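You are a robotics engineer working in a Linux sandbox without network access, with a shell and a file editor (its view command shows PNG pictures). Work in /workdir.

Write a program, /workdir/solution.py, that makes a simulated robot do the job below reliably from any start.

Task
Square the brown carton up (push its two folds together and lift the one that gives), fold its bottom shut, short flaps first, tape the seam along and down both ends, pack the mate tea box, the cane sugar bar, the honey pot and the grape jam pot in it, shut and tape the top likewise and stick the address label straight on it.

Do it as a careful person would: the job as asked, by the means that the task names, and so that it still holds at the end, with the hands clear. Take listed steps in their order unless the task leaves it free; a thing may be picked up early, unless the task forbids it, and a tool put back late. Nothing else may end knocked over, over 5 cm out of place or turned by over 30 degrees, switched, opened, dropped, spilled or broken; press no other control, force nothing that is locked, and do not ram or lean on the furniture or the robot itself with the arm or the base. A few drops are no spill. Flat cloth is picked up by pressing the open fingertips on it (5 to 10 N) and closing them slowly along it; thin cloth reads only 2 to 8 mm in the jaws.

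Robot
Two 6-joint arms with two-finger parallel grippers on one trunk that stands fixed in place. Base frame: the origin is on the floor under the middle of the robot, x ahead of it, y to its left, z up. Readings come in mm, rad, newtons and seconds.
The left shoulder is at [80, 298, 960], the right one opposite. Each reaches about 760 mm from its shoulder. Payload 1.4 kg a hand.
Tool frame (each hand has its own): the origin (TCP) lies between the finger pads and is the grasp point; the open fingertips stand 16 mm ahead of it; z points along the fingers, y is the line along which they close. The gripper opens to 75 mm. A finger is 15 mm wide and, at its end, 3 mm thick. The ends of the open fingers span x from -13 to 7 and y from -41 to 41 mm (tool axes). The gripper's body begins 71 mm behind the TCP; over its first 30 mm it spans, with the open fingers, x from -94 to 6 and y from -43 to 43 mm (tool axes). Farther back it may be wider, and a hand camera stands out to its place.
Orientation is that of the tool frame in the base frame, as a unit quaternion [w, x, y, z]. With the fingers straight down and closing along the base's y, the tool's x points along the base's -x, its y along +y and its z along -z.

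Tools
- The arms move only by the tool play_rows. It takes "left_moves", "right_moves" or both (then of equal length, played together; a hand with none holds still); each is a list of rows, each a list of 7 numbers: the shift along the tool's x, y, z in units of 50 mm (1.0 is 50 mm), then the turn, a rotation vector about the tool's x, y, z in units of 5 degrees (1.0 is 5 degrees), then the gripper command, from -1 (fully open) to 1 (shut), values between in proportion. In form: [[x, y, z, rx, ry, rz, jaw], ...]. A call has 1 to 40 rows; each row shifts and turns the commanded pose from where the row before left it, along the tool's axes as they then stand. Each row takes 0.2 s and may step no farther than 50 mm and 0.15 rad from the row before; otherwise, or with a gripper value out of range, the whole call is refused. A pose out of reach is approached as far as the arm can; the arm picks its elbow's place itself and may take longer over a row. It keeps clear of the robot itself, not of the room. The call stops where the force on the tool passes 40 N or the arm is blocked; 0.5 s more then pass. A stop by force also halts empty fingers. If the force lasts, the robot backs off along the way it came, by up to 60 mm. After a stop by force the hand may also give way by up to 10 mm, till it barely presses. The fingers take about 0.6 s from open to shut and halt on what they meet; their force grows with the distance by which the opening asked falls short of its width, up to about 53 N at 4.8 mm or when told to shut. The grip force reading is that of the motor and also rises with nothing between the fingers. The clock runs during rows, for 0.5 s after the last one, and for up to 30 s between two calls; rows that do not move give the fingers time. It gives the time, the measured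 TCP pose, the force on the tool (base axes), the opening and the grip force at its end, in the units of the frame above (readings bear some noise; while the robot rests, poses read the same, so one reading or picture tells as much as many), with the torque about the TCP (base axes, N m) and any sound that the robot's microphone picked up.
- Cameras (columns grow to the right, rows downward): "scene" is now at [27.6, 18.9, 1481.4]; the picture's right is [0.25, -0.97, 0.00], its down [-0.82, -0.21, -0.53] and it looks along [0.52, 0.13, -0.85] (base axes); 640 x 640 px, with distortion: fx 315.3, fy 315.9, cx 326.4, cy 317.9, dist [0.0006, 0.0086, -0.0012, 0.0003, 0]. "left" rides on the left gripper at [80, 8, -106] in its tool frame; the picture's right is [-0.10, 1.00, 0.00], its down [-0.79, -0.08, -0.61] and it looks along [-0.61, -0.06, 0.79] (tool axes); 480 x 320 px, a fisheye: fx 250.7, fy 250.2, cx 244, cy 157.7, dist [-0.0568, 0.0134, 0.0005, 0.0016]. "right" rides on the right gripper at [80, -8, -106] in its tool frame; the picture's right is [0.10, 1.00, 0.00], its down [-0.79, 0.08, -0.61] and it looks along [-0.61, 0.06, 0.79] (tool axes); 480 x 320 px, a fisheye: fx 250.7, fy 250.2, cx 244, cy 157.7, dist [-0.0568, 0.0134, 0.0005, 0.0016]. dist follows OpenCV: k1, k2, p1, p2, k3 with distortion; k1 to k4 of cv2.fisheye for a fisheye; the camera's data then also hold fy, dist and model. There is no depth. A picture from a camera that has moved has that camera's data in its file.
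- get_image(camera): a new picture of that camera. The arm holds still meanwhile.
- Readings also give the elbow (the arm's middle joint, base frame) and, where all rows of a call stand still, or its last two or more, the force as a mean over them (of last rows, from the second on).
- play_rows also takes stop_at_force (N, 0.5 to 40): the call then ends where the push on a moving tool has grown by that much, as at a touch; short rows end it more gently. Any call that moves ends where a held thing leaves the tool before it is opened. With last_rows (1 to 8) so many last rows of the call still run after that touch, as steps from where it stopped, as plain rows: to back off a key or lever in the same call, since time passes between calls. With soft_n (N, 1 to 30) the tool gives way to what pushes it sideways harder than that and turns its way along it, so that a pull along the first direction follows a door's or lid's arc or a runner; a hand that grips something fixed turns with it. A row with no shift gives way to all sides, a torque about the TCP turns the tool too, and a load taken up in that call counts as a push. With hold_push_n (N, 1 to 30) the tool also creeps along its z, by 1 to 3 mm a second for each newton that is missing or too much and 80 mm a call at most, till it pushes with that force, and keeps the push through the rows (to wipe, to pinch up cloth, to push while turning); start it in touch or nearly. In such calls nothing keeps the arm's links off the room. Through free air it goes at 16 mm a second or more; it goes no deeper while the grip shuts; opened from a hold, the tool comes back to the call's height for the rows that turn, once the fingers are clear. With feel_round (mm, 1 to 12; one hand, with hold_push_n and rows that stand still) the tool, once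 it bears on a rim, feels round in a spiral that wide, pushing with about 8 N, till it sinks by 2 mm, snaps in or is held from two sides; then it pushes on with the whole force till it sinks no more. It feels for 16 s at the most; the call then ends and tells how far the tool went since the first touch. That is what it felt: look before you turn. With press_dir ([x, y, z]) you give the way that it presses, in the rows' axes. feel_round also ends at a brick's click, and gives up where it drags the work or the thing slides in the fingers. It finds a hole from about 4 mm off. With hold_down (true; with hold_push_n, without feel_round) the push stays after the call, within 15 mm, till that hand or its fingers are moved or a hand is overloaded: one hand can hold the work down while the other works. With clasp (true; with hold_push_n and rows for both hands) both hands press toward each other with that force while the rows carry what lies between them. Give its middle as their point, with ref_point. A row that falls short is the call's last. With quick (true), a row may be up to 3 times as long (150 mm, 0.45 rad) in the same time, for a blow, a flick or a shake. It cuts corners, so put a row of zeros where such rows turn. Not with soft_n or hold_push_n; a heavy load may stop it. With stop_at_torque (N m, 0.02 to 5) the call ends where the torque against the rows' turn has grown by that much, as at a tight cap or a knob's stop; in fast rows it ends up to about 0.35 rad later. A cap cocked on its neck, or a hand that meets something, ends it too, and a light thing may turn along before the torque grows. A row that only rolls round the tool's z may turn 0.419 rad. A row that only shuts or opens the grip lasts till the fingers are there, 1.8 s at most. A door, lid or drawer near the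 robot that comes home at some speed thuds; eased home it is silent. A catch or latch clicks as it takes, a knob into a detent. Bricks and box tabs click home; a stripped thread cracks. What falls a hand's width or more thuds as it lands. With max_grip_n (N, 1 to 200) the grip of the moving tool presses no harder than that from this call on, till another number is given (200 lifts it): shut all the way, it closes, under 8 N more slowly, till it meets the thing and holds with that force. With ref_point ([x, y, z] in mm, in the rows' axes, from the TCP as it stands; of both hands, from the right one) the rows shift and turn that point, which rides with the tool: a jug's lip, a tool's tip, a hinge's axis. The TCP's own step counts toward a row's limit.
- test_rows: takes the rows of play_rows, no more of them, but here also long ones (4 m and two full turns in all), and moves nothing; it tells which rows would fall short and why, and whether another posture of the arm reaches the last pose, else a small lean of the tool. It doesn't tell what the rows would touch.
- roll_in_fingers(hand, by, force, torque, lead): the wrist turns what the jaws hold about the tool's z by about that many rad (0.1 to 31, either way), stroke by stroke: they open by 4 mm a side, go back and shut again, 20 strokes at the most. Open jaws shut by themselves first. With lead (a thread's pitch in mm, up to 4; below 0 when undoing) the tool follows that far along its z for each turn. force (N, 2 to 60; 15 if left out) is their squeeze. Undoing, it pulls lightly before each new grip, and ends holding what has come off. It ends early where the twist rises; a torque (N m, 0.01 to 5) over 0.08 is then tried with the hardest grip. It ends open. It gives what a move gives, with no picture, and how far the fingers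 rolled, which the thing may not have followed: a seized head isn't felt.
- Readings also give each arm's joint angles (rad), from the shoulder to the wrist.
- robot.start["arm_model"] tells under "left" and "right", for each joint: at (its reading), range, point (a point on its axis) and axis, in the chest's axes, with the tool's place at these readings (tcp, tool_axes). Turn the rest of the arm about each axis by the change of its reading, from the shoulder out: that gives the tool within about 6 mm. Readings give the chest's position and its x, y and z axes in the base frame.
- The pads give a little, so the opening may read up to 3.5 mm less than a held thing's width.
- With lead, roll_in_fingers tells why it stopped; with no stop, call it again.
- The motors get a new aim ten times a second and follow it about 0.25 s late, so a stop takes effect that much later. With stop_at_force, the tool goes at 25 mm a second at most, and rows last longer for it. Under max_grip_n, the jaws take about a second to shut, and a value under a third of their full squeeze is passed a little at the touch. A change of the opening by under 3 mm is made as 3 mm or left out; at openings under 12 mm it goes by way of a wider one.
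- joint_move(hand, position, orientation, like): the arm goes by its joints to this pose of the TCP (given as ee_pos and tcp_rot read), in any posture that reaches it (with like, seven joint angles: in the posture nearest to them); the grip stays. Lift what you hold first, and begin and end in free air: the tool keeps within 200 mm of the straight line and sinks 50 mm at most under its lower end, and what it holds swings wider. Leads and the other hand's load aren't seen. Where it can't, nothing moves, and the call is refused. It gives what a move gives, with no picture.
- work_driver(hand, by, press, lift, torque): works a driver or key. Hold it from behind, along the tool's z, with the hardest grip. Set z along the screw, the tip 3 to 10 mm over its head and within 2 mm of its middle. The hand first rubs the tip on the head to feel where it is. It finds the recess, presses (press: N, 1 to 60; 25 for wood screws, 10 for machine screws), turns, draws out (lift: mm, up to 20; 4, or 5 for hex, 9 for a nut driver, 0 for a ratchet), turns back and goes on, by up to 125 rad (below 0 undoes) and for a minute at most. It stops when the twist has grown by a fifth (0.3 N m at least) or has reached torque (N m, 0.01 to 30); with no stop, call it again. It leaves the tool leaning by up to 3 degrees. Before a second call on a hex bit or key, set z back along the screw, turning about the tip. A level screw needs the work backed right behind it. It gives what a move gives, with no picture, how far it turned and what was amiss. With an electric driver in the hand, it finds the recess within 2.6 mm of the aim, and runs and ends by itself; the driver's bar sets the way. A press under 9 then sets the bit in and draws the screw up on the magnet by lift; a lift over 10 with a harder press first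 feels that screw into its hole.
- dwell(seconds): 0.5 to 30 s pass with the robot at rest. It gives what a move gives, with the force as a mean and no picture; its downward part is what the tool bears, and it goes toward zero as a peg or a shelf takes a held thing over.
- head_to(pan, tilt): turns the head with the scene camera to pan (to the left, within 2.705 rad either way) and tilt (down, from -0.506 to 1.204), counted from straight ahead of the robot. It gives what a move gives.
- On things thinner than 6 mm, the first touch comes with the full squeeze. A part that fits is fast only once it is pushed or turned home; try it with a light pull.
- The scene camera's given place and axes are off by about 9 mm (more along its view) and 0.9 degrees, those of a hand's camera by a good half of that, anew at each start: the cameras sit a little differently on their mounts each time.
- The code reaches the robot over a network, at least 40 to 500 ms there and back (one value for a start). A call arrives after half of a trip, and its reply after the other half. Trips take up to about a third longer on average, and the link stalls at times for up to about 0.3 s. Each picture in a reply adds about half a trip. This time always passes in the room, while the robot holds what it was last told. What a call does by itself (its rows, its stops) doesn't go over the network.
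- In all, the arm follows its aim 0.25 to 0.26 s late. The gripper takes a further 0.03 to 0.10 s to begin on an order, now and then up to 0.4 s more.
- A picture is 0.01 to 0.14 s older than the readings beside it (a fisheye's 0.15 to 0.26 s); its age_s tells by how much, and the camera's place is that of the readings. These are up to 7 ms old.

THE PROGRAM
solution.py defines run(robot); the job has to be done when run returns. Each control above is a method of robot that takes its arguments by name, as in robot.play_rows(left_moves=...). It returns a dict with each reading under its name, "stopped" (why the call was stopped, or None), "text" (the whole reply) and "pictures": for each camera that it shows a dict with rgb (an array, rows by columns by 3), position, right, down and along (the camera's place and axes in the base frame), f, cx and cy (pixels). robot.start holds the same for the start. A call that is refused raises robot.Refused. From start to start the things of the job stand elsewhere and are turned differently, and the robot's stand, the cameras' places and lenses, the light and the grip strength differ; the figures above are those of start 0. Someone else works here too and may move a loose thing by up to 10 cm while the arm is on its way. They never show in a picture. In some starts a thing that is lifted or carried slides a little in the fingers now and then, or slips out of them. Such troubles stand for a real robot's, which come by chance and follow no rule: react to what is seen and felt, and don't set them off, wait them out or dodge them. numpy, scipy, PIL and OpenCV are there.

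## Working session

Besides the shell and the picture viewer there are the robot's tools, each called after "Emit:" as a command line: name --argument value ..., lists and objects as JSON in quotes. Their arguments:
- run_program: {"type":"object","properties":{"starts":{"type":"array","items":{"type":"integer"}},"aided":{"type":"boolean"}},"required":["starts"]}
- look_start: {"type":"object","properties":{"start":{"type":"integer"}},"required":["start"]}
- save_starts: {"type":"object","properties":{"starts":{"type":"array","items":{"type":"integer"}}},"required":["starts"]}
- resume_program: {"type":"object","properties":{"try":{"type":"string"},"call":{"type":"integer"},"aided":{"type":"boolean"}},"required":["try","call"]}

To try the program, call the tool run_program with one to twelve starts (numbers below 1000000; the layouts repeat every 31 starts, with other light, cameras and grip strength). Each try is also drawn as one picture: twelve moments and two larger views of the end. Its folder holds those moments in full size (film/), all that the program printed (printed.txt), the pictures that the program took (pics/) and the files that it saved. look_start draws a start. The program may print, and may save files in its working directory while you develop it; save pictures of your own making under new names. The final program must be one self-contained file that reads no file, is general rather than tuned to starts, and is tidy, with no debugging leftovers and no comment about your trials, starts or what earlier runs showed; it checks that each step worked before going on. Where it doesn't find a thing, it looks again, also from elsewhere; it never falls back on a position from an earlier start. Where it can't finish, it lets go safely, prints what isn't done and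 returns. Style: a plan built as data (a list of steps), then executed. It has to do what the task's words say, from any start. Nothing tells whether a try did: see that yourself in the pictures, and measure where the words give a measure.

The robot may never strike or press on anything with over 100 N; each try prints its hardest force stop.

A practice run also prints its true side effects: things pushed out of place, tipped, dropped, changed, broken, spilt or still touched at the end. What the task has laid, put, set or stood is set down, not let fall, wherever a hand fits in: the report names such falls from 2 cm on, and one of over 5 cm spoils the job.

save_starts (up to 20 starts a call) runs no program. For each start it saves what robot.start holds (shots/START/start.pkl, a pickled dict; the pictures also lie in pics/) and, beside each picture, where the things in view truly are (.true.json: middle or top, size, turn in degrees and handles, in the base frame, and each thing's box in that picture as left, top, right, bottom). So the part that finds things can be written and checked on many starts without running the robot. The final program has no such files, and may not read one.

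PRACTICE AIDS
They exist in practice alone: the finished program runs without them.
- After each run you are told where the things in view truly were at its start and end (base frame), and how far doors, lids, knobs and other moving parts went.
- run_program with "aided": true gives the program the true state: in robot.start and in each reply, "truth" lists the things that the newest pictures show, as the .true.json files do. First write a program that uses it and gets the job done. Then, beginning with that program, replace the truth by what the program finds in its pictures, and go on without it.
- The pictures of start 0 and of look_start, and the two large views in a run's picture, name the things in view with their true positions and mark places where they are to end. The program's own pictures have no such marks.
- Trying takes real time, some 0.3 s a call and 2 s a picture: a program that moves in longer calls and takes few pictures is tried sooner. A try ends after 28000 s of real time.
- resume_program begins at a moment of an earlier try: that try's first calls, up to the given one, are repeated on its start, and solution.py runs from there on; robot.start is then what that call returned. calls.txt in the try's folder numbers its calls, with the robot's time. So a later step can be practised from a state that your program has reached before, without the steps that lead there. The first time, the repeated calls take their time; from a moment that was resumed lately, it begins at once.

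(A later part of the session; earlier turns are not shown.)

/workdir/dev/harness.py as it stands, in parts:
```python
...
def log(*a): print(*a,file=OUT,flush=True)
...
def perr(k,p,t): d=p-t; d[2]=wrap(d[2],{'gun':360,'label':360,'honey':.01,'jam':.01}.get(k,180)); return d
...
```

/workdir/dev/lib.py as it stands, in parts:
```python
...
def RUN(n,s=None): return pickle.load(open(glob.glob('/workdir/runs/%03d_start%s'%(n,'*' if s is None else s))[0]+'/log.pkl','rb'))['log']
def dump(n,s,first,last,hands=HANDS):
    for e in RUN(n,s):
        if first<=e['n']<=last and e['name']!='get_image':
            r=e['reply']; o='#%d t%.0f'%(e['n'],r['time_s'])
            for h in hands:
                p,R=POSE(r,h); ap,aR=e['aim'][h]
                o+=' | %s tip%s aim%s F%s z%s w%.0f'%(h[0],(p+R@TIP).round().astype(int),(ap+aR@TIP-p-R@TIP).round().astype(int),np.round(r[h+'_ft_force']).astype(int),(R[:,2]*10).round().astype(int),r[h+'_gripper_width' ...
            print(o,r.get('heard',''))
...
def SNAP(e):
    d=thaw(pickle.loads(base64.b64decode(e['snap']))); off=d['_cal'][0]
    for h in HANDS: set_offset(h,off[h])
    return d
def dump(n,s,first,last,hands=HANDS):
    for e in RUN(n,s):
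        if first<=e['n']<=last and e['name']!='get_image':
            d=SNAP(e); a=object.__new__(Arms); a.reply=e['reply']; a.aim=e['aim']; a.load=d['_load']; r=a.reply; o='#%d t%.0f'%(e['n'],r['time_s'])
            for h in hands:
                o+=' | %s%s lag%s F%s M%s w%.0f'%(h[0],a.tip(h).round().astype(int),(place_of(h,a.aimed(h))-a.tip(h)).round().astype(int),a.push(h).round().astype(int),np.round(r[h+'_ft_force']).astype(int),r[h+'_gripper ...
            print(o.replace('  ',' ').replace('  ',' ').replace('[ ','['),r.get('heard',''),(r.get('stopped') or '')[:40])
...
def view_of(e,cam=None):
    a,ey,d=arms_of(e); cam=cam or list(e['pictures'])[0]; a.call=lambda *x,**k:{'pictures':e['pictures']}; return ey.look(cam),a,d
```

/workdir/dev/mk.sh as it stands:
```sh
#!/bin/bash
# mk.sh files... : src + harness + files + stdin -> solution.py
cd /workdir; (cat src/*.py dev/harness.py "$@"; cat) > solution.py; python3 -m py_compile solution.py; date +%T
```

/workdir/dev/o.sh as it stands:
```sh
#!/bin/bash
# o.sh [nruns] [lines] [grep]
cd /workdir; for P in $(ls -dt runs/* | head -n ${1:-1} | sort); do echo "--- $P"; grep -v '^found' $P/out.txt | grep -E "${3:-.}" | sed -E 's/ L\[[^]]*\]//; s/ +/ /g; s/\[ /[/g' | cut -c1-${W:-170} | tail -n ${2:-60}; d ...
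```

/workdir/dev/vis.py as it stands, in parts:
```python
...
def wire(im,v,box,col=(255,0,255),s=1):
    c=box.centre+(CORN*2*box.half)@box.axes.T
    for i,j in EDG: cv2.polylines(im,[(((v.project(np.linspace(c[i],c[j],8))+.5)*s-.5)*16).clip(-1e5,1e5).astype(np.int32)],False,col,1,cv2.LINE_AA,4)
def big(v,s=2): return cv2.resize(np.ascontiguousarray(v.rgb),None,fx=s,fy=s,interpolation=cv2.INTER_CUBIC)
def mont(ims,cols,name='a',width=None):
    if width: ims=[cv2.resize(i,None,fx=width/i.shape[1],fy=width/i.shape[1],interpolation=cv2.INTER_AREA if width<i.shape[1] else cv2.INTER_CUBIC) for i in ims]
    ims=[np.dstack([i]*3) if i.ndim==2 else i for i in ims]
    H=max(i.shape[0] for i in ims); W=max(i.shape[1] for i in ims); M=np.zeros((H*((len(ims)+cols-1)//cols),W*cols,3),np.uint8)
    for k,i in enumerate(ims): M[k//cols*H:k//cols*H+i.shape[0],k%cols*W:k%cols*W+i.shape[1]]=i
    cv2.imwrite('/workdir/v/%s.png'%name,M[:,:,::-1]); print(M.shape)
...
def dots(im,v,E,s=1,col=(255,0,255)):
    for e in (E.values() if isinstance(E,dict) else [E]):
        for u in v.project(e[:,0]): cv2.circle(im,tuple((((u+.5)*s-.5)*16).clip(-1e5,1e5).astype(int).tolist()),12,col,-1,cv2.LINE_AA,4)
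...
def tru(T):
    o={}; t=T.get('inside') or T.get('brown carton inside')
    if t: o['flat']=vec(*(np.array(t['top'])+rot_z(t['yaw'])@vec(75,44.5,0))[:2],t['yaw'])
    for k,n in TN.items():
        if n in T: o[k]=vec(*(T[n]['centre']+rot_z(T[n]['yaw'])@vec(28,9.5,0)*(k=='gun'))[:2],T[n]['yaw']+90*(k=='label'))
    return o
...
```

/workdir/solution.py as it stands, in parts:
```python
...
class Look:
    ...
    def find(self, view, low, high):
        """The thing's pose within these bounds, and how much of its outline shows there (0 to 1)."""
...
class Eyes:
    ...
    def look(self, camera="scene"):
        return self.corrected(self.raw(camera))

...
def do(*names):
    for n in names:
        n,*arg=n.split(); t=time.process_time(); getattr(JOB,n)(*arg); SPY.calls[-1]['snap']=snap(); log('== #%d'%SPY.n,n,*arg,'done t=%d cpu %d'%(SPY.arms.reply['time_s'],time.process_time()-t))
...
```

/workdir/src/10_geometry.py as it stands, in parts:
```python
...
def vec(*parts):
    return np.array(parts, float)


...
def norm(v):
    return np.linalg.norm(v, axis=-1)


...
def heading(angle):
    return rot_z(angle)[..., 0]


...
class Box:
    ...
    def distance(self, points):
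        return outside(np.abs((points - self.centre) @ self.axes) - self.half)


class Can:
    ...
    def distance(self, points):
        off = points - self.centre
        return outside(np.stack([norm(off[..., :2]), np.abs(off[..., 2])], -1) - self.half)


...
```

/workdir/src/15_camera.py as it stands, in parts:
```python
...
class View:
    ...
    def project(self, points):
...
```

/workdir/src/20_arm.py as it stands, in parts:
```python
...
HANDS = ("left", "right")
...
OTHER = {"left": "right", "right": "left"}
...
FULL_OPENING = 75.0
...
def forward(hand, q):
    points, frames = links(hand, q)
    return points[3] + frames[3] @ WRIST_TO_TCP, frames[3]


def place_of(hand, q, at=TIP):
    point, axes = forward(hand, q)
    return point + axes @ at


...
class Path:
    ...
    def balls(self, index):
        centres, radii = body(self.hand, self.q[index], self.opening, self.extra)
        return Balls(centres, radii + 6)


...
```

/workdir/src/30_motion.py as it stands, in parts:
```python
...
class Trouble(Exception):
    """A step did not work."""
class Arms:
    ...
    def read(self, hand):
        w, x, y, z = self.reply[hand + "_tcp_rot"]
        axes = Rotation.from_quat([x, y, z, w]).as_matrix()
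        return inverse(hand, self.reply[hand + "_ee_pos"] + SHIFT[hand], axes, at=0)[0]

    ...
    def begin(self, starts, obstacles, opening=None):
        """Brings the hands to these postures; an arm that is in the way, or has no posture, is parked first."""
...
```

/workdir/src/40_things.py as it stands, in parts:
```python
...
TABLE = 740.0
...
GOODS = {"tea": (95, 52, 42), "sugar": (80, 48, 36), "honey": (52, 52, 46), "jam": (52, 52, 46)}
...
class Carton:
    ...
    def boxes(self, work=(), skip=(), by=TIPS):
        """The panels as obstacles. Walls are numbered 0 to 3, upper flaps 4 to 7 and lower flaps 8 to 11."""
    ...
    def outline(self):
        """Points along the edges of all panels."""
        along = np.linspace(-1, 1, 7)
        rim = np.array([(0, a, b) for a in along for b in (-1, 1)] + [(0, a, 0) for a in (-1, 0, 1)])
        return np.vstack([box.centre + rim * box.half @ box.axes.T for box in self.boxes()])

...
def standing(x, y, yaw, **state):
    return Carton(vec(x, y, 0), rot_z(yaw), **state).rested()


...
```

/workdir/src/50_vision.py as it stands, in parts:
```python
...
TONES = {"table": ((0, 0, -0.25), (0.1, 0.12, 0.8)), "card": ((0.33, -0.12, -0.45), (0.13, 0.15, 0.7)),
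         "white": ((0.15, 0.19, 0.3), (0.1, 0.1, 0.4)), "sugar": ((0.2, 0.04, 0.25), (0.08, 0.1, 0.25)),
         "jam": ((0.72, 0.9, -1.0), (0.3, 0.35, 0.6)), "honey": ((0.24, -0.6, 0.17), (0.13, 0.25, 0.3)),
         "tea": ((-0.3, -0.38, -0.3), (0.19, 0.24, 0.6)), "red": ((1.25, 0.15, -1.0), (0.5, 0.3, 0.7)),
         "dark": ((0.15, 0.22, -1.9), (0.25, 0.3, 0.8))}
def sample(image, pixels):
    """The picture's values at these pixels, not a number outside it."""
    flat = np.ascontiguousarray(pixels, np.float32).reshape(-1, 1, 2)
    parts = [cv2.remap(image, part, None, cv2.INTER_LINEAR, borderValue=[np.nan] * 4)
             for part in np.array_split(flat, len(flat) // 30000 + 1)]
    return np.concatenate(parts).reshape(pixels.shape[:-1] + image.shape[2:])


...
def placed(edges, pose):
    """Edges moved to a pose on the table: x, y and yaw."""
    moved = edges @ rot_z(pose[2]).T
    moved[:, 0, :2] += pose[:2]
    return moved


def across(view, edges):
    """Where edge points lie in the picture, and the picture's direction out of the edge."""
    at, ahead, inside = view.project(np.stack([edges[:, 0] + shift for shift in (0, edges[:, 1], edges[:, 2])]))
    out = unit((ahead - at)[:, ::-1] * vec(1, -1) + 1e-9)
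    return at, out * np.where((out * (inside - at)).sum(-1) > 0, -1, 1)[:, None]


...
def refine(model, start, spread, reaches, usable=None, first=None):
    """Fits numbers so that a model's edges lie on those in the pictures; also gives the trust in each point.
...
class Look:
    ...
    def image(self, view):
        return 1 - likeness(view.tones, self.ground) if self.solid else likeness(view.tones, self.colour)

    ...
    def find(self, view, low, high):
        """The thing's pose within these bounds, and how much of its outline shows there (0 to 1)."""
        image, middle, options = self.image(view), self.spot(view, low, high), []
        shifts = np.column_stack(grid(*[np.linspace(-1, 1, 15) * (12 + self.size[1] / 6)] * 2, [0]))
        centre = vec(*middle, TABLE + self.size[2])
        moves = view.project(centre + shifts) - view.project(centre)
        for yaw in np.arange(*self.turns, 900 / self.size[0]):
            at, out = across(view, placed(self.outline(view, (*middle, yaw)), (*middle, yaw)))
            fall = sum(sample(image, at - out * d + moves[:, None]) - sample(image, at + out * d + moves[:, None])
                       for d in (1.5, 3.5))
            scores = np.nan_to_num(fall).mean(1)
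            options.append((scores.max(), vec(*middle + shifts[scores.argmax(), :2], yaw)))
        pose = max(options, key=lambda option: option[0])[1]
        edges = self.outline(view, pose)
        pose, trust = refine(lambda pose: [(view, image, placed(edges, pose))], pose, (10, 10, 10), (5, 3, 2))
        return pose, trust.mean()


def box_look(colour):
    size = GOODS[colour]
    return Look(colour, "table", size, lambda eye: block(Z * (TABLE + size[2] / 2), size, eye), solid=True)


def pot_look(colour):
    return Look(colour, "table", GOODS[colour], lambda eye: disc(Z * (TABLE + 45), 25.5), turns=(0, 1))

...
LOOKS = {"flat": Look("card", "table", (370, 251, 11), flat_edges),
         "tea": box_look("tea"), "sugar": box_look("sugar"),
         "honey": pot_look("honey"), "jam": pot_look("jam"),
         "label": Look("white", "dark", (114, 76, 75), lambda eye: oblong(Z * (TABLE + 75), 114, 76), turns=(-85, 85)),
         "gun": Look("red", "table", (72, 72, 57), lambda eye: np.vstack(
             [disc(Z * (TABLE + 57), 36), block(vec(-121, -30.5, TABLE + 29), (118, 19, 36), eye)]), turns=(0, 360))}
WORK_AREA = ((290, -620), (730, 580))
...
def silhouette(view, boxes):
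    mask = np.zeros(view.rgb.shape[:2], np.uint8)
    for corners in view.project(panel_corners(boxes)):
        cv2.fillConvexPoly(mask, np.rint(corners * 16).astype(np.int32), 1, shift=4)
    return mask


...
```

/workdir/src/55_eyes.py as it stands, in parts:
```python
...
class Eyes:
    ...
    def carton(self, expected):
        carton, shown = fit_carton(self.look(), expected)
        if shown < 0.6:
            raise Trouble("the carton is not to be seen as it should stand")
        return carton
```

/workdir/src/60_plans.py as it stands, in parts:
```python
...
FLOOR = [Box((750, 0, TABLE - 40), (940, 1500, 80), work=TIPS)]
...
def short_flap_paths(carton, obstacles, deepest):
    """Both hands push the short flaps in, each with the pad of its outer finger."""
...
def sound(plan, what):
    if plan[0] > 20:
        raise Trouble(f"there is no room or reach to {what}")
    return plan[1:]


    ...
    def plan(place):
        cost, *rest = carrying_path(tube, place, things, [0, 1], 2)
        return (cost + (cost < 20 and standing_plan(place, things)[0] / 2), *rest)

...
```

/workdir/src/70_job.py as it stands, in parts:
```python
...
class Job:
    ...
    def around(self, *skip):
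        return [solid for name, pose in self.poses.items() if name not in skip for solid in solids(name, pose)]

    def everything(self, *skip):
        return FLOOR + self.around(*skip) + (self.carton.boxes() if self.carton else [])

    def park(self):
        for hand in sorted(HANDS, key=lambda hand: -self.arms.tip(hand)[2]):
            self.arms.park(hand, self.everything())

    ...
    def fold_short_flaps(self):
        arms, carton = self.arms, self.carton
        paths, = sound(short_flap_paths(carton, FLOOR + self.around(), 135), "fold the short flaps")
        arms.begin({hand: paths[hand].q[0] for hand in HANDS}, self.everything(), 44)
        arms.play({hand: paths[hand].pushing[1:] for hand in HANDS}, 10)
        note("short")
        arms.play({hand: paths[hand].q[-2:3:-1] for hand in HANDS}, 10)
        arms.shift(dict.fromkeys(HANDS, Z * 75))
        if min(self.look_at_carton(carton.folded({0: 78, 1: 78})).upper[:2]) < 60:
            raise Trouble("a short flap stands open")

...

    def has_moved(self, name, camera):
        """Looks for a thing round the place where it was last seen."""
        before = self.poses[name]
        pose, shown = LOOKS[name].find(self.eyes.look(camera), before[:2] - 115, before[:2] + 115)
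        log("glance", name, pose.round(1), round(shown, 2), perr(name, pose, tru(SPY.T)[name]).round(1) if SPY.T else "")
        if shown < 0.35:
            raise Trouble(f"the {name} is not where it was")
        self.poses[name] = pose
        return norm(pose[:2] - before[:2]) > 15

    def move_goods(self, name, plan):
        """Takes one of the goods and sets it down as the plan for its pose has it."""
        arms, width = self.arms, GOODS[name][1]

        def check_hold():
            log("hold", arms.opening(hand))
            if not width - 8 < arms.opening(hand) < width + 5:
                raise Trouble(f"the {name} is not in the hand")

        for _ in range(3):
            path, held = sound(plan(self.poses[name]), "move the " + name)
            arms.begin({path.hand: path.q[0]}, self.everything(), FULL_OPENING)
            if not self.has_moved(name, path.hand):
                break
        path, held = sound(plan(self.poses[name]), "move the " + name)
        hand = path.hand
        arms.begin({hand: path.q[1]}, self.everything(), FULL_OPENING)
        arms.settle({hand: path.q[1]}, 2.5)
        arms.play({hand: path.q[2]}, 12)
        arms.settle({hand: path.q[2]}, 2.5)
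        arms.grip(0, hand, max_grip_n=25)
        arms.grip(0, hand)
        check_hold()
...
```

Emit:
resume_program --try "086_start9" --call 328 --aided true

```text
start 9: the program ran to its end; ended at 860 s after 28 calls; force stops 0; side effects: none; picture: runs/088_start9/film.png
truly, at the start (base frame, mm): brown carton middle [511.0, 56.0, 742.0], turned -91.0 degrees; mate tea box middle [577.0, 256.0, 761.0], turned 130.0 degrees; brown carton inside top [467.0, 57.0, 818.0], turned -91.0 degrees; cane sugar bar middle [481.0, 406.0, 758.0], turned -27.0 degrees; honey pot middle [482.0, -279.0, 763.0], turned -140.0 degrees; grape jam pot middle [574.0, -274.0, 763.0], turned -95.0 degrees; address label middle [693.0, 267.0, 815.0], turned -103.0 degrees; brown carton back bottom flap middle [420.0, -92.0, 751.0], turned to 0.0 degrees (shut 90.0, open 0.0); brown carton front bottom flap middle [423.0, 58.0, 742.0], turned to 0.0 degrees (shut 90.0, open 0.0); brown carton left bottom flap middle [427.0, 93.0, 748.0], turned to 0.0 degrees (shut 90.0, open 0.0); brown carton back wall middle [509.0, -93.0, 751.0], turned to 178.0 degrees (shut 90.0, open 0.0); brown carton left wall middle [512.0, 92.0, 748.0], turned to 2.0 degrees (shut 90.0, open 0.0); brown carton back top flap middle [597.0, -95.0, 751.0], turned to 0.0 degrees (shut 90.0, open 0.0)
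truly, at the end (base frame, mm): brown carton middle [406.0, -51.0, 794.0], turned 115.0 degrees; mate tea box middle [525.0, -56.0, 768.0], turned 114.0 degrees; cane sugar bar middle [481.0, 406.0, 758.0], turned -27.0 degrees; honey pot middle [482.0, -279.0, 763.0], turned -140.0 degrees; grape jam pot middle [574.0, -274.0, 763.0], turned -95.0 degrees; address label middle [693.0, 267.0, 815.0], turned -103.0 degrees; label feeder middle [718.0, 261.0, 777.0], turned -103.0 degrees; brown carton right top flap middle [429.0, 82.0, 878.0], turned to 1.2 degrees (shut 90.0, open 0.0); brown carton right wall middle [428.0, 83.0, 793.0], turned to 89.9 degrees (shut 90.0, open 0.0); brown carton right bottom flap middle [444.0, 48.0, 746.0], turned to 89.7 degrees (shut 90.0, open 0.0); red tape gun middle [551.0, -476.0, 769.0], turned 50.0 degrees; brown carton back top flap middle [546.0, 15.0, 881.0], turned to -0.7 degrees (shut 90.0, open 0.0); brown carton back wall middle [545.0, 14.0, 792.0], turned to 90.1 degrees (shut 90.0, open 0.0); brown carton back bottom flap middle [510.0, -2.0, 742.0], turned to 89.6 degrees (shut 90.0, open 0.0); brown carton front top flap middle [408.0, -51.0, 882.0], turned to 0.8 degrees (shut 90.0, open 0.0); brown carton left top flap middle [524.0, -119.0, 878.0], turned to -0.1 degrees (shut 90.0, open 0.0)
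truly, parts that move: brown carton back bottom flap turns from 90 (shut) to 0 (open) degrees: 0 at the start, 0 to 89.6 on the way, 89.6 at the end; brown carton front bottom flap turns from 90 (shut) to 0 (open) degrees: 0 at the start, 0 to 89.9 on the way, 89.9 at the end; brown carton left bottom flap turns from 90 (shut) to 0 (open) degrees: 0 at the start, 0 to 89.7 on the way, 89.7 at the end; brown carton back wall turns from 90 (shut) to 0 (open) degrees: 178 at the start, 90.1 to 178 on the way, 90.1 at the end; brown carton left wall turns from 90 (shut) to 0 (open) degrees: 2 at the start, 2 to 89.9 on the way, 89.9 at the end; brown carton back top flap turns from 90 (shut) to 0 (open) degrees: 0 at the start, -0.7 to 0 on the way, -0.7 at the end; brown carton right top flap turns from 90 (shut) to 0 (open) degrees: 1.2 at the start, 1.2 to 1.2 on the way, 1.2 at the end; brown carton front top flap turns from 90 (shut) to 0 (open) degrees: 0.8 at the start, 0.8 to 0.8 on the way, 0.8 at the end
CRASH
```

```bash
cd /workdir; W=200 dev/o.sh 1 60
```

```text
--- runs/088_start9
glance tea [553.4 286.8 106.8] 0.54 [-2.6 1.8 0.8]
glance tea [550.2 286.9 106.4] 0.38 [-5.8 1.9 0.4]
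hold 51.1
hold 51.1
hold 51.1
#342 down [-1. 1. 2.] C[475 -19 793] yaw -65 up [0 0 57] l[69 26 98] F[1 1 -1] 
#345 down [-1. -0. -1.] C[475 -19 793] yaw -65 up [0 0 57] l[71 25 56] F[0 0 0] 
#348 down [-0. -1. -0.] C[475 -19 793] yaw -65 up [0 0 57] l[72 24 -19] F[1 0 -1] 
#350 set C[476 -18 793] yaw -65 up [0 0 57] l[71 25 -19] F[2 1 -2] 
#354 LOOK 0.95 C[473 -16 792] yaw -65 up [0 0 57] corner 90 U[-3 2 -5 2] ERR [-3 2 -1] -0 -0 [-3 1 -4 2]
packed tea [55. 28. -25.] 178.63794057906262 1 354
== #354 pack tea done t=851 cpu 12
glance sugar [608. 509.2 78.8] 0.0 [127. 103.2 -74.2]
CRASH Trouble('the sugar is not where it was') [('do', 1969), ('pack', 1868), ('move_goods', 1839), ('has_moved', 1823)]
```

```bash
cd /workdir/dev; cat > _t.py <<'E'
from vis import *
ims=[]
for e,n in [(e,'tea' if e['n']<340 else 'sugar') for e in RUN(88,9) if e['pictures'] and 'left' in e['pictures']][1:]:
    v,a,d=view_of(e); im=big(v,2); t=tru(e['T'])[n]; L=LOOKS[n]
    dots(im,v,placed(L.outline(v,t),t),2); print(t)
    ims+=[im,(np.nan_to_num(L.image(v),nan=.5)*255).astype(np.uint8)]
    print(sample(v.tones,v.project(vec(*t[:2],TABLE+GOODS[n][2])+heading(t[2])*np.linspace(-30,30,5)[:,None])))
mont(ims,2,width=480)
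E
python3 _t.py
```

```text
[556. 285. 106.]
[[-0.1 -0.2 -0.1]
 [-0.3 -0.4 -0.3]
 [-0.3 -0.5 -0.3]
 [-0.3 -0.4 -0.4]
 [-0.4 -0.6 -0.5]]
[481. 406. -27.]
[[ 0.2 -0.1 -0.1]
 [ 0.2 -0.1 -0.2]
 [ 0.2 -0.1 -0.3]
 [ 0.2 -0.1 -0.2]
 [ 0.2 -0.1 -0.2]]
(640, 960, 3)
```

View /workdir/v/a.png

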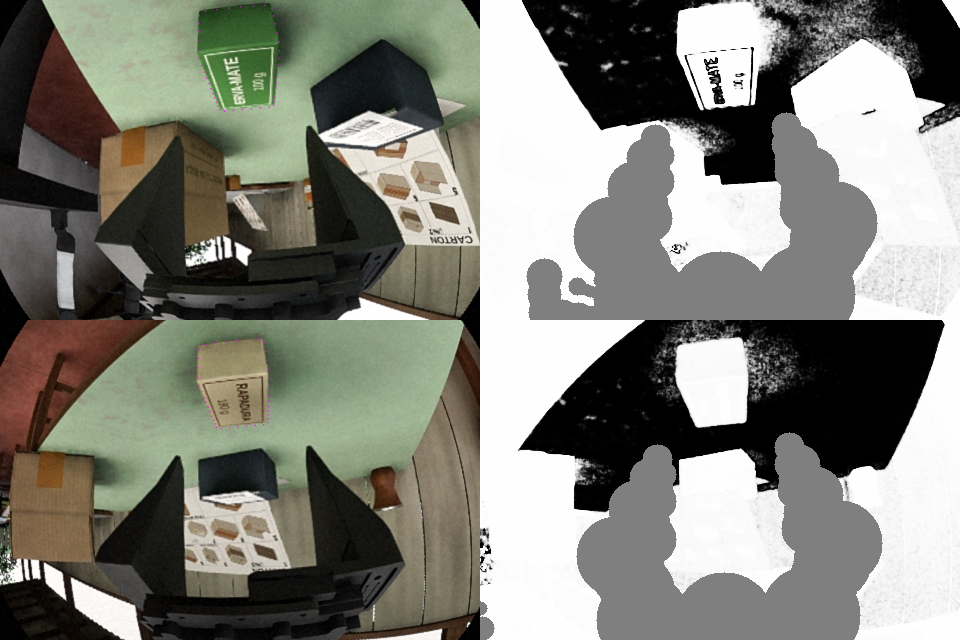

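```bash
cd /workdir; python3 - <<'E'
s=open('src/50_vision.py').read()
s=s.replace('''        return pose, trust.mean()


def box_look''','''        return pose, trust.mean()

    def confirm(self, view, pose):
        """The thing's pose in a close view, if it is still about where it was, and how much of its outline shows."""
        edges = self.outline(view, pose)
        pose, trust = refine(lambda pose: [(view, view.shades, placed(edges, pose))], pose, (4, 4, 3), (12, 8, 5, 3, 3))
        return pose, trust.sum() / max(12, np.isfinite(sample(view.shades, view.project(placed(edges, pose)[:, 0]))[:, 0]).sum())


def box_look''')
open('src/50_vision.py','w').write(s)
E
cd dev; cat > _t.py <<'E'
from vis import *
rng=np.random.default_rng(0)
for e,n in [(e,'tea' if e['n']<340 else 'sugar') for e in RUN(88,9) if e['pictures'] and 'left' in e['pictures']]:
    v,a,d=view_of(e); t=tru(e['T'])[n]; L=LOOKS[n]
    for off in (0,4,8,15,25,40,70):
        R=[L.confirm(v,t+vec(*heading(k*45)[:2]*off,rng.normal()*off/2)) for k in range(8)]
        print(n,off,' '.join('%.0f:%.2f'%(norm((p-t)[:2]),s) for p,s in R))
E
python3 _t.py
```

```text
tea 0 4:0.57 4:0.57 4:0.57 4:0.57 4:0.57 4:0.57 4:0.57 4:0.57
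tea 4 3:0.60 3:0.60 4:0.56 5:0.55 3:0.60 4:0.58 3:0.60 3:0.60
tea 8 17:0.31 15:0.35 5:0.56 5:0.56 6:0.50 5:0.57 2:0.58 3:0.60
tea 15 18:0.20 19:0.31 12:0.38 12:0.37 12:0.29 10:0.27 15:0.19 9:0.18
tea 25 21:0.26 21:0.26 26:0.25 23:0.39 28:0.17 31:0.23 23:0.29 24:0.10
tea 40 39:0.11 40:0.11 39:0.21 40:0.23 38:0.18 40:0.18 40:0.09 44:0.23
tea 70 72:0.17 70:0.08 69:0.16 71:0.10 66:0.24 72:0.13 70:0.10 67:0.15
tea 0 2:0.68 2:0.68 2:0.68 2:0.68 2:0.68 2:0.68 2:0.68 2:0.68
tea 4 3:0.51 3:0.50 3:0.50 2:0.68 2:0.69 3:0.40 2:0.68 3:0.50
tea 8 3:0.50 4:0.40 4:0.43 4:0.37 3:0.38 4:0.39 2:0.68 3:0.56
tea 15 16:0.32 12:0.15 14:0.36 5:0.32 8:0.30 7:0.15 15:0.29 4:0.55
tea 25 22:0.12 19:0.32 24:0.29 26:0.15 27:0.25 24:0.08 22:0.21 23:0.18
tea 40 38:0.08 39:0.11 42:0.22 40:0.12 38:0.12 47:0.18 47:0.15 40:0.18
tea 70 72:0.10 68:0.09 71:0.31 71:0.11 72:0.07 70:0.18 67:0.18 67:0.11
sugar 0 1:0.52 1:0.52 1:0.52 1:0.52 1:0.52 1:0.52 1:0.52 1:0.52
sugar 4 1:0.52 1:0.53 1:0.53 1:0.51 3:0.49 3:0.48 3:0.48 2:0.48
sugar 8 1:0.51 2:0.42 1:0.52 1:0.52 3:0.47 2:0.54 3:0.44 2:0.53
sugar 15 3:0.46 3:0.46 12:0.15 5:0.53 3:0.46 17:0.24 18:0.26 1:0.53
sugar 25 22:0.21 25:0.12 23:0.10 23:0.19 20:0.17 25:0.15 23:0.19 22:0.22
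sugar 40 42:0.09 42:0.14 38:0.10 39:0.18 39:0.19 44:0.05 42:0.04 46:0.15
sugar 70 72:0.12 60:0.09 65:0.07 73:0.06 69:0.09 65:0.10 66:0.20 70:0.14
```

```bash
cd /workdir; python3 - <<'E'
s=open('src/70_job.py').read()
s=s.replace("LOOKS[name].find(self.eyes.look(camera), before[:2] - 115, before[:2] + 115)","LOOKS[name].confirm(self.eyes.look(camera), before)").replace("shown < 0.35","shown < 0.15")
open('src/70_job.py','w').write(s)
E
dev/mk.sh dev/_r.py <<EOF
def main(a):
    do('pack tea','pack sugar','pack honey','pack jam','fold_short_flaps','fold_long_flaps')
EOF
sed -i 's/FLOOR + self.around(), 135)/FLOOR + self.around(), 135 if carton.centre[2] > 830 else 124)/' src/70_job.py solution.py
```

```text
12:14:06
```

Emit:
resume_program --try "086_start9" --call 328 --aided true

```text
start 9: the program ran to its end; ended at 815 s after 9 calls; force stops 0; side effects: farm mate is still touched; picture: runs/089_start9/film.png
truly, at the start (base frame, mm): brown carton middle [511.0, 56.0, 742.0], turned -91.0 degrees; mate tea box middle [577.0, 256.0, 761.0], turned 130.0 degrees; brown carton inside top [467.0, 57.0, 818.0], turned -91.0 degrees; cane sugar bar middle [481.0, 406.0, 758.0], turned -27.0 degrees; honey pot middle [482.0, -279.0, 763.0], turned -140.0 degrees; grape jam pot middle [574.0, -274.0, 763.0], turned -95.0 degrees; address label middle [693.0, 267.0, 815.0], turned -103.0 degrees; brown carton back bottom flap middle [420.0, -92.0, 751.0], turned to 0.0 degrees (shut 90.0, open 0.0); brown carton front bottom flap middle [423.0, 58.0, 742.0], turned to 0.0 degrees (shut 90.0, open 0.0); brown carton left bottom flap middle [427.0, 93.0, 748.0], turned to 0.0 degrees (shut 90.0, open 0.0); brown carton back wall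 middle [509.0, -93.0, 751.0], turned to 178.0 degrees (shut 90.0, open 0.0); brown carton left wall middle [512.0, 92.0, 748.0], turned to 2.0 degrees (shut 90.0, open 0.0); brown carton back top flap middle [597.0, -95.0, 751.0], turned to 0.0 degrees (shut 90.0, open 0.0)
truly, at the end (base frame, mm): brown carton middle [406.0, -52.0, 792.0], turned 115.0 degrees; mate tea box middle [549.0, 298.0, 761.0], turned 99.0 degrees; cane sugar bar middle [481.0, 406.0, 758.0], turned -27.0 degrees; honey pot middle [482.0, -279.0, 763.0], turned -140.0 degrees; grape jam pot middle [574.0, -274.0, 763.0], turned -95.0 degrees; address label middle [693.0, 267.0, 815.0], turned -103.0 degrees; label feeder middle [718.0, 261.0, 777.0], turned -103.0 degrees; brown carton right wall middle [427.0, 82.0, 793.0], turned to 89.9 degrees (shut 90.0, open 0.0); brown carton back wall middle [545.0, 14.0, 794.0], turned to 90.1 degrees (shut 90.0, open 0.0); brown carton right bottom flap middle [444.0, 48.0, 746.0], turned to 89.7 degrees (shut 90.0, open 0.0); brown carton right top flap middle [427.0, 81.0, 878.0], turned to 1.2 degrees (shut 90.0, open 0.0); brown carton back top flap middle [544.0, 14.0, 882.0], turned to -0.7 degrees (shut 90.0, open 0.0); brown carton back bottom flap middle [510.0, -2.0, 742.0], turned to 89.6 degrees (shut 90.0, open 0.0); brown carton front bottom flap middle [441.0, -35.0, 742.0], turned to 89.9 degrees (shut 90.0, open 0.0); brown carton left bottom flap middle [507.0, -85.0, 746.0], turned to 89.7 degrees (shut 90.0, open 0.0); brown carton front top flap middle [406.0, -52.0, 881.0], turned to 0.8 degrees (shut 90.0, open 0.0)
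truly, parts that move: brown carton back bottom flap turns from 90 (shut) to 0 (open) degrees: 0 at the start, 0 to 89.6 on the way, 89.6 at the end; brown carton front bottom flap turns from 90 (shut) to 0 (open) degrees: 0 at the start, 0 to 89.9 on the way, 89.9 at the end; brown carton left bottom flap turns from 90 (shut) to 0 (open) degrees: 0 at the start, 0 to 89.7 on the way, 89.7 at the end; brown carton back wall turns from 90 (shut) to 0 (open) degrees: 178 at the start, 90.1 to 178 on the way, 90.1 at the end; brown carton left wall turns from 90 (shut) to 0 (open) degrees: 2 at the start, 2 to 2 on the way, 2 at the end; brown carton back top flap turns from 90 (shut) to 0 (open) degrees: 0 at the start, -0.7 to 0 on the way, -0.7 at the end; brown carton right top flap turns from 90 (shut) to 0 (open) degrees: 1.2 at the start, 1.2 to 1.2 on the way, 1.2 at the end; brown carton front top flap turns from 90 (shut) to 0 (open) degrees: 0.8 at the start, 0.8 to 0.8 on the way, 0.8 at the end
CRASH
```

```bash
cd /workdir; W=200 dev/o.sh 1 60 '^(glance|packed|#[0-9]+ (set|LOOK|short|bridge|42|50|68|STOP|SHORT)|==|CRASH)'
```

```text
--- runs/089_start9
glance tea [576.6 254.1 132.7] 0.19 [20.6 -30.9 26.7]
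CRASH Trouble('the tea is not in the hand') [('do', 1975), ('pack', 1874), ('move_goods', 1855), ('check_hold', 1840)]
```

```bash
cd /workdir; python3 - <<'E'
s=open('src/50_vision.py').read()
a=s.index('    def confirm(self'); b=s.index('def box_look')
s=s[:a]+'''    def confirm(self, view, pose):
        """The thing's pose in a close view, if it is still about where it was, and how much of its outline shows.

        The hand's shadow falls on it there, so only its hue counts."""
        hue, edges = np.float32(TONES[self.colour][0][:2]), self.outline(view, pose)
        image = np.clip(view.tones[..., :2] @ hue / (hue @ hue) * 2.5 - 0.75, 0, 1)
        pose, _ = refine(lambda pose: [(view, image, placed(edges, pose))], pose, (6, 6, 5), (16, 12, 8, 5, 3))
        at, out = across(view, placed(edges, pose))
        falls = sample(image, at - out * 3.5) - sample(image, at + out * 3.5)
        return pose, np.nansum(falls) / max(12, np.isfinite(falls).sum())


'''+s[b:]
open('src/50_vision.py','w').write(s)
E
cd dev; python3 _t.py
```

```text
tea 0 2:0.73 2:0.73 2:0.73 2:0.73 2:0.73 2:0.73 2:0.73 2:0.73
tea 4 2:0.73 8:0.64 2:0.73 3:0.73 3:0.73 2:0.73 2:0.73 2:0.73
tea 8 2:0.74 8:0.64 8:0.63 8:0.62 8:0.63 8:0.63 2:0.73 2:0.73
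tea 15 28:0.07 22:0.11 8:0.62 10:0.55 10:0.21 8:0.63 16:0.44 2:0.74
tea 25 29:0.10 22:0.11 9:0.59 10:0.61 21:0.12 24:0.10 35:0.23 24:0.10
tea 40 40:0.01 40:0.04 40:0.00 40:0.28 39:0.28 42:0.16 39:0.05 46:0.12
tea 70 73:0.03 72:0.02 69:0.22 73:0.06 70:0.00 68:-0.02 69:0.09 66:0.10
tea 0 2:0.80 2:0.80 2:0.80 2:0.80 2:0.80 2:0.80 2:0.80 2:0.80
tea 4 2:0.79 3:0.79 3:0.79 3:0.79 3:0.79 2:0.80 2:0.80 2:0.79
tea 8 2:0.79 3:0.79 3:0.79 3:0.80 3:0.80 2:0.80 2:0.79 2:0.50
tea 15 5:0.62 5:0.61 3:0.80 3:0.80 5:0.58 2:0.52 2:0.80 2:0.50
tea 25 29:0.23 16:0.41 3:0.79 13:0.22 35:0.21 9:0.40 18:0.19 21:0.26
tea 40 50:-0.07 39:0.18 43:0.13 39:0.02 47:0.15 39:0.04 38:0.10 40:0.06
tea 70 74:0.00 73:-0.02 71:0.43 71:0.05 65:0.12 70:-0.10 60:0.23 63:0.16
sugar 0 1:0.99 1:0.99 1:0.99 1:0.99 1:0.99 1:0.99 1:0.99 1:0.99
sugar 4 1:0.99 1:0.99 1:0.99 1:0.99 1:0.99 1:0.99 1:0.99 1:0.99
sugar 8 1:0.99 1:0.99 1:0.99 1:0.99 1:0.99 0:0.89 1:0.99 0:0.89
sugar 15 0:0.92 1:0.99 8:0.32 1:0.91 1:0.99 0:0.88 0:0.88 1:0.99
sugar 25 1:0.99 24:0.13 11:0.25 1:0.99 1:1.00 18:0.16 22:0.16 1:0.99
sugar 40 34:0.06 40:0.01 38:0.01 39:0.19 40:-0.03 39:0.02 36:0.09 43:0.17
sugar 70 70:0.03 70:0.00 70:-0.12 70:-0.00 68:-0.01 70:-0.06 70:-0.22 70:0.07
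```

```bash
cd /workdir; python3 - <<'E'
s=open('src/50_vision.py').read()
s=s.replace('''        image = np.clip(view.tones[..., :2] @ hue / (hue @ hue) * 2.5 - 0.75, 0, 1)
''','''        image = np.clip(view.tones[..., :2] @ hue / (hue @ hue) * 2.5 - 0.75, 0, 1)
        image = cv2.morphologyEx(np.nan_to_num(image), cv2.MORPH_CLOSE, np.ones((9, 9))) + 0 * image
''')
open('src/50_vision.py','w').write(s)
s=open('src/70_job.py').read()
a=s.index('    def has_moved'); b=s.index('    def move_goods')
s=s[:a]+'''    def locate(self, name):
        """Looks for a thing on the table anew; one that the carton hides is taken to be where it was."""
        self.park()
        view = self.eyes.look()
        view.tones[cv2.dilate(silhouette(view, self.carton.boxes()), np.ones((7, 7))) > 0] = np.nan
        pose, shown = LOOKS[name].find(view, *WORK_AREA)
        log("locate", name, pose.round(1), round(shown, 2), perr(name, pose, tru(SPY.T)[name]).round(1) if SPY.T else "")
        if shown > 0.3:
            self.poses[name] = pose

    def confirm(self, name, hand):
        pose, shown = LOOKS[name].confirm(self.eyes.look(hand), self.poses[name])
        log("glance", name, pose.round(1), round(shown, 2), perr(name, pose, tru(SPY.T)[name]).round(1) if SPY.T else "")
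        if shown < 0.4:
            raise Trouble(f"the {name} is not where it was")
        self.poses[name] = pose

'''+s[b:]
s=s.replace('''        for _ in range(3):
            path, held = sound(plan(self.poses[name]), "move the " + name)
            arms.begin({path.hand: path.q[0]}, self.everything(), FULL_OPENING)
            if not self.has_moved(name, path.hand):
                break
''','''        self.locate(name)
        path, _ = sound(plan(self.poses[name]), "move the " + name)
        arms.begin({path.hand: path.q[0]}, self.everything(), FULL_OPENING)
        self.confirm(name, path.hand)
''')
open('src/70_job.py','w').write(s)
E
(cd dev; python3 _t.py | awk '$2<26'); dev/mk.sh dev/_r.py <<EOF
def main(a):
    do('pack tea','pack sugar','pack honey','pack jam','fold_short_flaps','fold_long_flaps')
EOF
```

```text
tea 0 2:0.91 2:0.91 2:0.91 2:0.91 2:0.91 2:0.91 2:0.91 2:0.91
tea 4 2:0.91 8:0.91 8:0.90 8:0.90 2:0.92 2:0.91 2:0.91 2:0.91
tea 8 2:0.91 8:0.90 8:0.90 8:0.90 2:0.92 2:0.91 2:0.91 2:0.91
tea 15 2:0.91 8:0.90 8:0.89 8:0.89 3:0.93 7:0.92 2:0.91 2:0.91
tea 25 31:0.10 24:0.10 8:0.89 8:0.89 25:0.07 19:0.03 23:0.49 20:0.21
tea 0 3:0.96 3:0.96 3:0.96 3:0.96 3:0.96 3:0.96 3:0.96 3:0.96
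tea 4 2:0.96 3:0.96 3:0.96 3:0.96 3:0.96 2:0.96 2:0.96 2:0.96
tea 8 2:0.96 3:0.96 3:0.96 3:0.96 3:0.96 2:0.96 2:0.96 2:0.71
tea 15 25:0.22 3:0.96 5:0.93 5:0.97 3:0.96 2:0.70 2:0.95 2:0.71
tea 25 26:0.16 19:0.33 7:0.92 4:0.71 35:0.20 18:0.16 2:0.93 2:0.71
sugar 0 1:0.99 1:0.99 1:0.99 1:0.99 1:0.99 1:0.99 1:0.99 1:0.99
sugar 4 1:0.99 1:0.99 1:0.99 1:0.99 1:0.99 1:0.99 1:0.99 1:0.99
sugar 8 1:0.99 1:0.99 1:0.99 1:0.99 1:0.99 0:0.89 1:0.99 0:0.89
sugar 15 0:0.92 1:0.99 8:0.32 1:0.91 1:0.99 1:0.88 0:0.88 1:0.99
sugar 25 1:0.99 24:0.12 13:0.24 1:0.99 1:1.00 18:0.15 27:0.15 1:0.99
12:16:44
```

Emit:
resume_program --try "086_start9" --call 328 --aided true

```text
start 9: the program ran to its end; ended at 1075 s after 119 calls; force stops 0; side effects: none; picture: runs/090_start9/film.png
truly, at the start (base frame, mm): brown carton middle [511.0, 56.0, 742.0], turned -91.0 degrees; mate tea box middle [577.0, 256.0, 761.0], turned 130.0 degrees; brown carton inside top [467.0, 57.0, 818.0], turned -91.0 degrees; cane sugar bar middle [481.0, 406.0, 758.0], turned -27.0 degrees; honey pot middle [482.0, -279.0, 763.0], turned -140.0 degrees; grape jam pot middle [574.0, -274.0, 763.0], turned -95.0 degrees; address label middle [693.0, 267.0, 815.0], turned -103.0 degrees; brown carton back bottom flap middle [420.0, -92.0, 751.0], turned to 0.0 degrees (shut 90.0, open 0.0); brown carton front bottom flap middle [423.0, 58.0, 742.0], turned to 0.0 degrees (shut 90.0, open 0.0); brown carton left bottom flap middle [427.0, 93.0, 748.0], turned to 0.0 degrees (shut 90.0, open 0.0); brown carton back wall middle [509.0, -93.0, 751.0], turned to 178.0 degrees (shut 90.0, open 0.0); brown carton left wall middle [512.0, 92.0, 748.0], turned to 2.0 degrees (shut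 90.0, open 0.0); brown carton back top flap middle [597.0, -95.0, 751.0], turned to 0.0 degrees (shut 90.0, open 0.0)
truly, at the end (base frame, mm): brown carton middle [397.0, -50.0, 792.0], turned 115.0 degrees; mate tea box middle [530.0, -53.0, 768.0], turned 111.0 degrees; cane sugar bar middle [466.0, -82.0, 765.0], turned -66.0 degrees; address label middle [693.0, 267.0, 815.0], turned -103.0 degrees; red tape gun middle [551.0, -476.0, 769.0], turned 50.0 degrees; brown carton front top flap middle [396.0, -51.0, 881.0], turned to -1.2 degrees (shut 90.0, open 0.0)
truly, parts that move: brown carton back bottom flap turns from 90 (shut) to 0 (open) degrees: 0 at the start, 0 to 89.8 on the way, 89.8 at the end; brown carton front bottom flap turns from 90 (shut) to 0 (open) degrees: 0 at the start, 0 to 89.9 on the way, 89.8 at the end; brown carton left bottom flap turns from 90 (shut) to 0 (open) degrees: 0 at the start, 0 to 89.7 on the way, 89.7 at the end; brown carton back wall turns from 90 (shut) to 0 (open) degrees: 178 at the start, 90.1 to 178 on the way, 90.1 at the end; brown carton left wall turns from 90 (shut) to 0 (open) degrees: 2 at the start, 2 to 89.9 on the way, 89.9 at the end; brown carton back top flap turns from 90 (shut) to 0 (open) degrees: 0 at the start, -4.9 to 0 on the way, -1.4 at the end; brown carton right top flap turns from 90 (shut) to 0 (open) degrees: 1.2 at the start, 0.7 to 92.3 on the way, 51.3 at the end; brown carton front top flap turns from 90 (shut) to 0 (open) degrees: 0.8 at the start, -2 to 0.8 on the way, -1.2 at the end
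CRASH
```

```bash
cd /workdir; W=200 dev/o.sh 1 60 '^(locate|glance|packed|#[0-9]+ (set|LOOK|short|bridge|42|50|68|STOP|SHORT)|==|CRASH)'
```

```text
--- runs/090_start9
locate tea [553.9 287.1 105.5] 0.83 [-2.1 2.1 -0.5]
glance tea [555.9 285.5 106. ] 0.96 [-0.1 0.5 0. ]
#350 set C[476 -18 793] yaw -65 up [0 0 57] l[71 25 -21] F[1 1 -2] 
#354 LOOK 0.95 C[473 -16 792] yaw -65 up [0 0 57] corner 90 U[-3 2 -5 2] ERR [-3 2 -1] -0 -0 [-3 1 -4 2]
packed tea [54. 26. -25.] 179.6379406609411 1 354
== #354 pack tea done t=851 cpu 11
locate sugar [479.1 408.7 153.2] 0.95 [-1.9 2.7 0.2]
glance sugar [480.5 405.2 153.1] 0.99 [-0.5 -0.8 0.1]
#383 set C[474 -19 793] yaw -64 up [0 0 57] l[79 -32 -20] F[1 0 -2] 
#387 LOOK 0.95 C[463 -19 792] yaw -65 up [0 0 57] corner 90 U[-3 3 -4 4] ERR [-4 2 -1] -1 -0 [-3 2 -4 5]
packed sugar [57. -29. -28.] -0.12433043361629359 0 387
== #387 pack sugar done t=916 cpu 10
locate honey [479. -279.5 0. ] 0.87 [-3. -0.5 -0. ]
glance honey [481.5 -277.5 0. ] 0.61 [-0.5 1.5 -0. ]
#409 set C[467 -21 793] yaw -64 up [0 0 57] r[-74 -20 -15] F[-1 1 -2] 
#413 LOOK 0.95 C[459 -19 792] yaw -63 up [0 0 57] corner 90 U[-3 3 -4 4] ERR [-4 2 -1] -1 -0 [-3 2 -3 5]
packed honey [-71. -18. -23.] 67.46951318498145 0 413
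== #413 pack honey done t=976 cpu 11
locate jam [570.4 -273.5 0. ] 0.8 [-3.6 0.5 0. ]
glance jam [568.7 -270.3 0. ] 0.7 [-5.3 3.7 -0. ]
#434 set C[464 -20 793] yaw -64 up [0 0 57] r[-72 35 -14] F[-1 1 -2] 
#438 LOOK 0.95 C[464 -16 792] yaw -66 up [0 0 57] corner 90 U[-3 2 -5 4] ERR [-3 2 -1] -1 -0 [-3 2 -4 5]
packed jam [-78. 31. -22.] 95.40368466178164 0 438
== #438 pack jam done t=1034 cpu 11
#442 short C[467 -18 793] yaw -65 up [0 0 57] corner 90 U[117 92 -5 -1] l[463 19 847] F[0 -4 -9] r[482 -56 824] F[1 0 -4] 
#447 LOOK 0.95 C[465 -16 792] yaw -66 up [0 0 57] corner 90 U[65 52 -4 -1] ERR [4 -10 0] -10 -0 [0 1 -3 0]
CRASH Trouble('a short flap stands open') [('dev_run', 1995), ('main', 2009), ('do', 1987), ('fold_short_flaps', 1637)]
```

```bash
cd /workdir/dev; cat > _t.py <<'E'
from vis import *
L=RUN(90,9); ims=[]
for e in L:
    if e['n'] in (438,442,447): ims.append(cv2.resize(e['pictures']['scene']['rgb'][180:380,230:450],None,fx=1.5,fy=1.5,interpolation=cv2.INTER_CUBIC))
mont(ims,3); dump(90,9,439,445)
d=SNAP([e for e in L if e['n']==438][0]); c=d['carton']; cost,p=short_flap_paths(c,FLOOR+around(d['poses']),124)
for h in HANDS: print(h,cost,[((place_of(h,q)-c.centre)@c.axes).round().astype(int).tolist() for q in p[h].q[-4:]],place_of(h,p[h].q[-1]),c.axes.T@forward(h,p[h].q[-1])[1][:,2])
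E
python3 _t.py
```

```text
(300, 990, 3)
#439 t1044 | l[256 439 1031] lag[5 1 -1] F[0 0 -1] M[0 1 0] w60 | r[505 -109 939] lag[1 -1 -1] F[0 0 0] M[-5 -2 -2] w44  
#440 t1047 | l[419 80 944] lag[3 0 -1] F[0 0 0] M[4 -2 1] w44 | r[505 -111 940] lag[1 0 -1] F[0 0 0] M[0 1 0] w44  
#441 t1056 | l[463 19 847] lag[-27 14 -43] F[0 -4 -9] M[-5 1 12] w44 | r[482 -56 824] lag[-1 -8 -15] F[1 0 -4] M[-4 -1 4] w44  
#443 t1064 | l[441 31 889] lag[1 1 -2] F[0 0 0] M[-4 3 -2] w44 | r[485 -61 887] lag[0 -3 0] F[0 0 0] M[0 0 0] w44  
#444 t1067 | l[440 30 961] lag[1 1 3] F[0 0 1] M[-1 0 0] w44 | r[514 -44 886] lag[-35 -19 2] F[-4 -3 2] M[-3 -1 -1] w44  
#445 t1071 | l[259 437 1033] lag[1 3 -3] F[0 0 -2] M[1 0 0] w44 | r[516 -44 888] lag[-37 -19 0] F[-4 -2 1] M[-2 -1 -2] w44  
left 1.036287526367416 [[-34, -1, 63], [-33, -1, 49], [-36, -1, 36], [-42, -1, 23]] [445.4  22.3 815.6] [ 0.3  0.2 -0.9]
right 1.036287526367416 [[34, -1, 63], [33, -1, 49], [36, -1, 36], [42, -1, 23]] [479.7 -54.6 815.6] [-0.3  0.2 -0.9]
```

View /workdir/v/a.png

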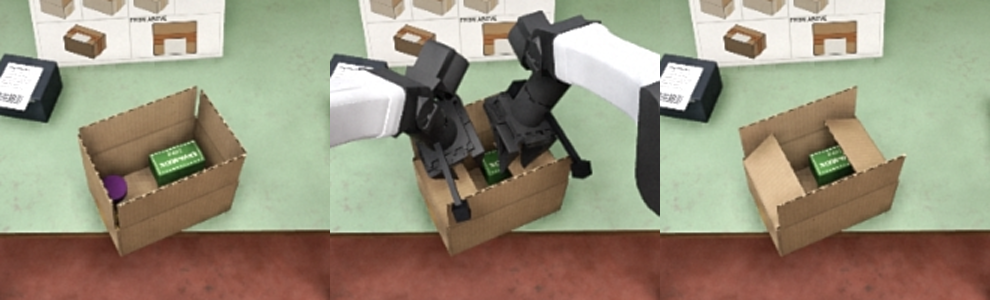

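```bash
cd /workdir/dev; cat > _t.py <<'E'
from vis import *
L=RUN(90,9); e=[e for e in L if e['n']==442][0]; v,a,d=view_of(e)
c=standing(467,-18,-65,lower=[90]*4,upper=[117,92,-5,-1])
for h in HANDS:
    b=a.balls(h)
    for k,box in enumerate(c.boxes()[:8]):
        g=box.distance(b.centres)-b.radii; i=g.argmin()
        if g[i]<14: print(h,'panel',k,'ball',i,g[i].round(1),((b.centres[i]-c.centre)@c.axes).round())
    g=a.balls(OTHER[h]).distance(b.centres)-b.radii; print('other',g.min(),g.argmin(),c.axes.T@a.pose(h)[1])
im=big(v,5)
for box in c.boxes()[4:8]: wire(im,v,box,s=5)
mont([im[950:1800,1250:2150]],1,width=700)
E
python3 _t.py
```

```text
left panel 5 ball 2 -1.9 [-59.   8.  48.]
other 28.257728653015285 3 [[-0.  -0.9  0.4]
 [-1.   0.1  0.2]
 [-0.3 -0.4 -0.9]]
right panel 4 ball 3 -2.3 [64. -8. 26.]
right panel 6 ball 22 9.6 [103.  58. 126.]
right panel 7 ball 40 13.6 [ 85. -88. 148.]
other 28.257728653015285 4 [[-0.  -0.9 -0.3]
 [-1.  -0.   0.2]
 [-0.2  0.3 -0.9]]
(661, 700, 3)
```

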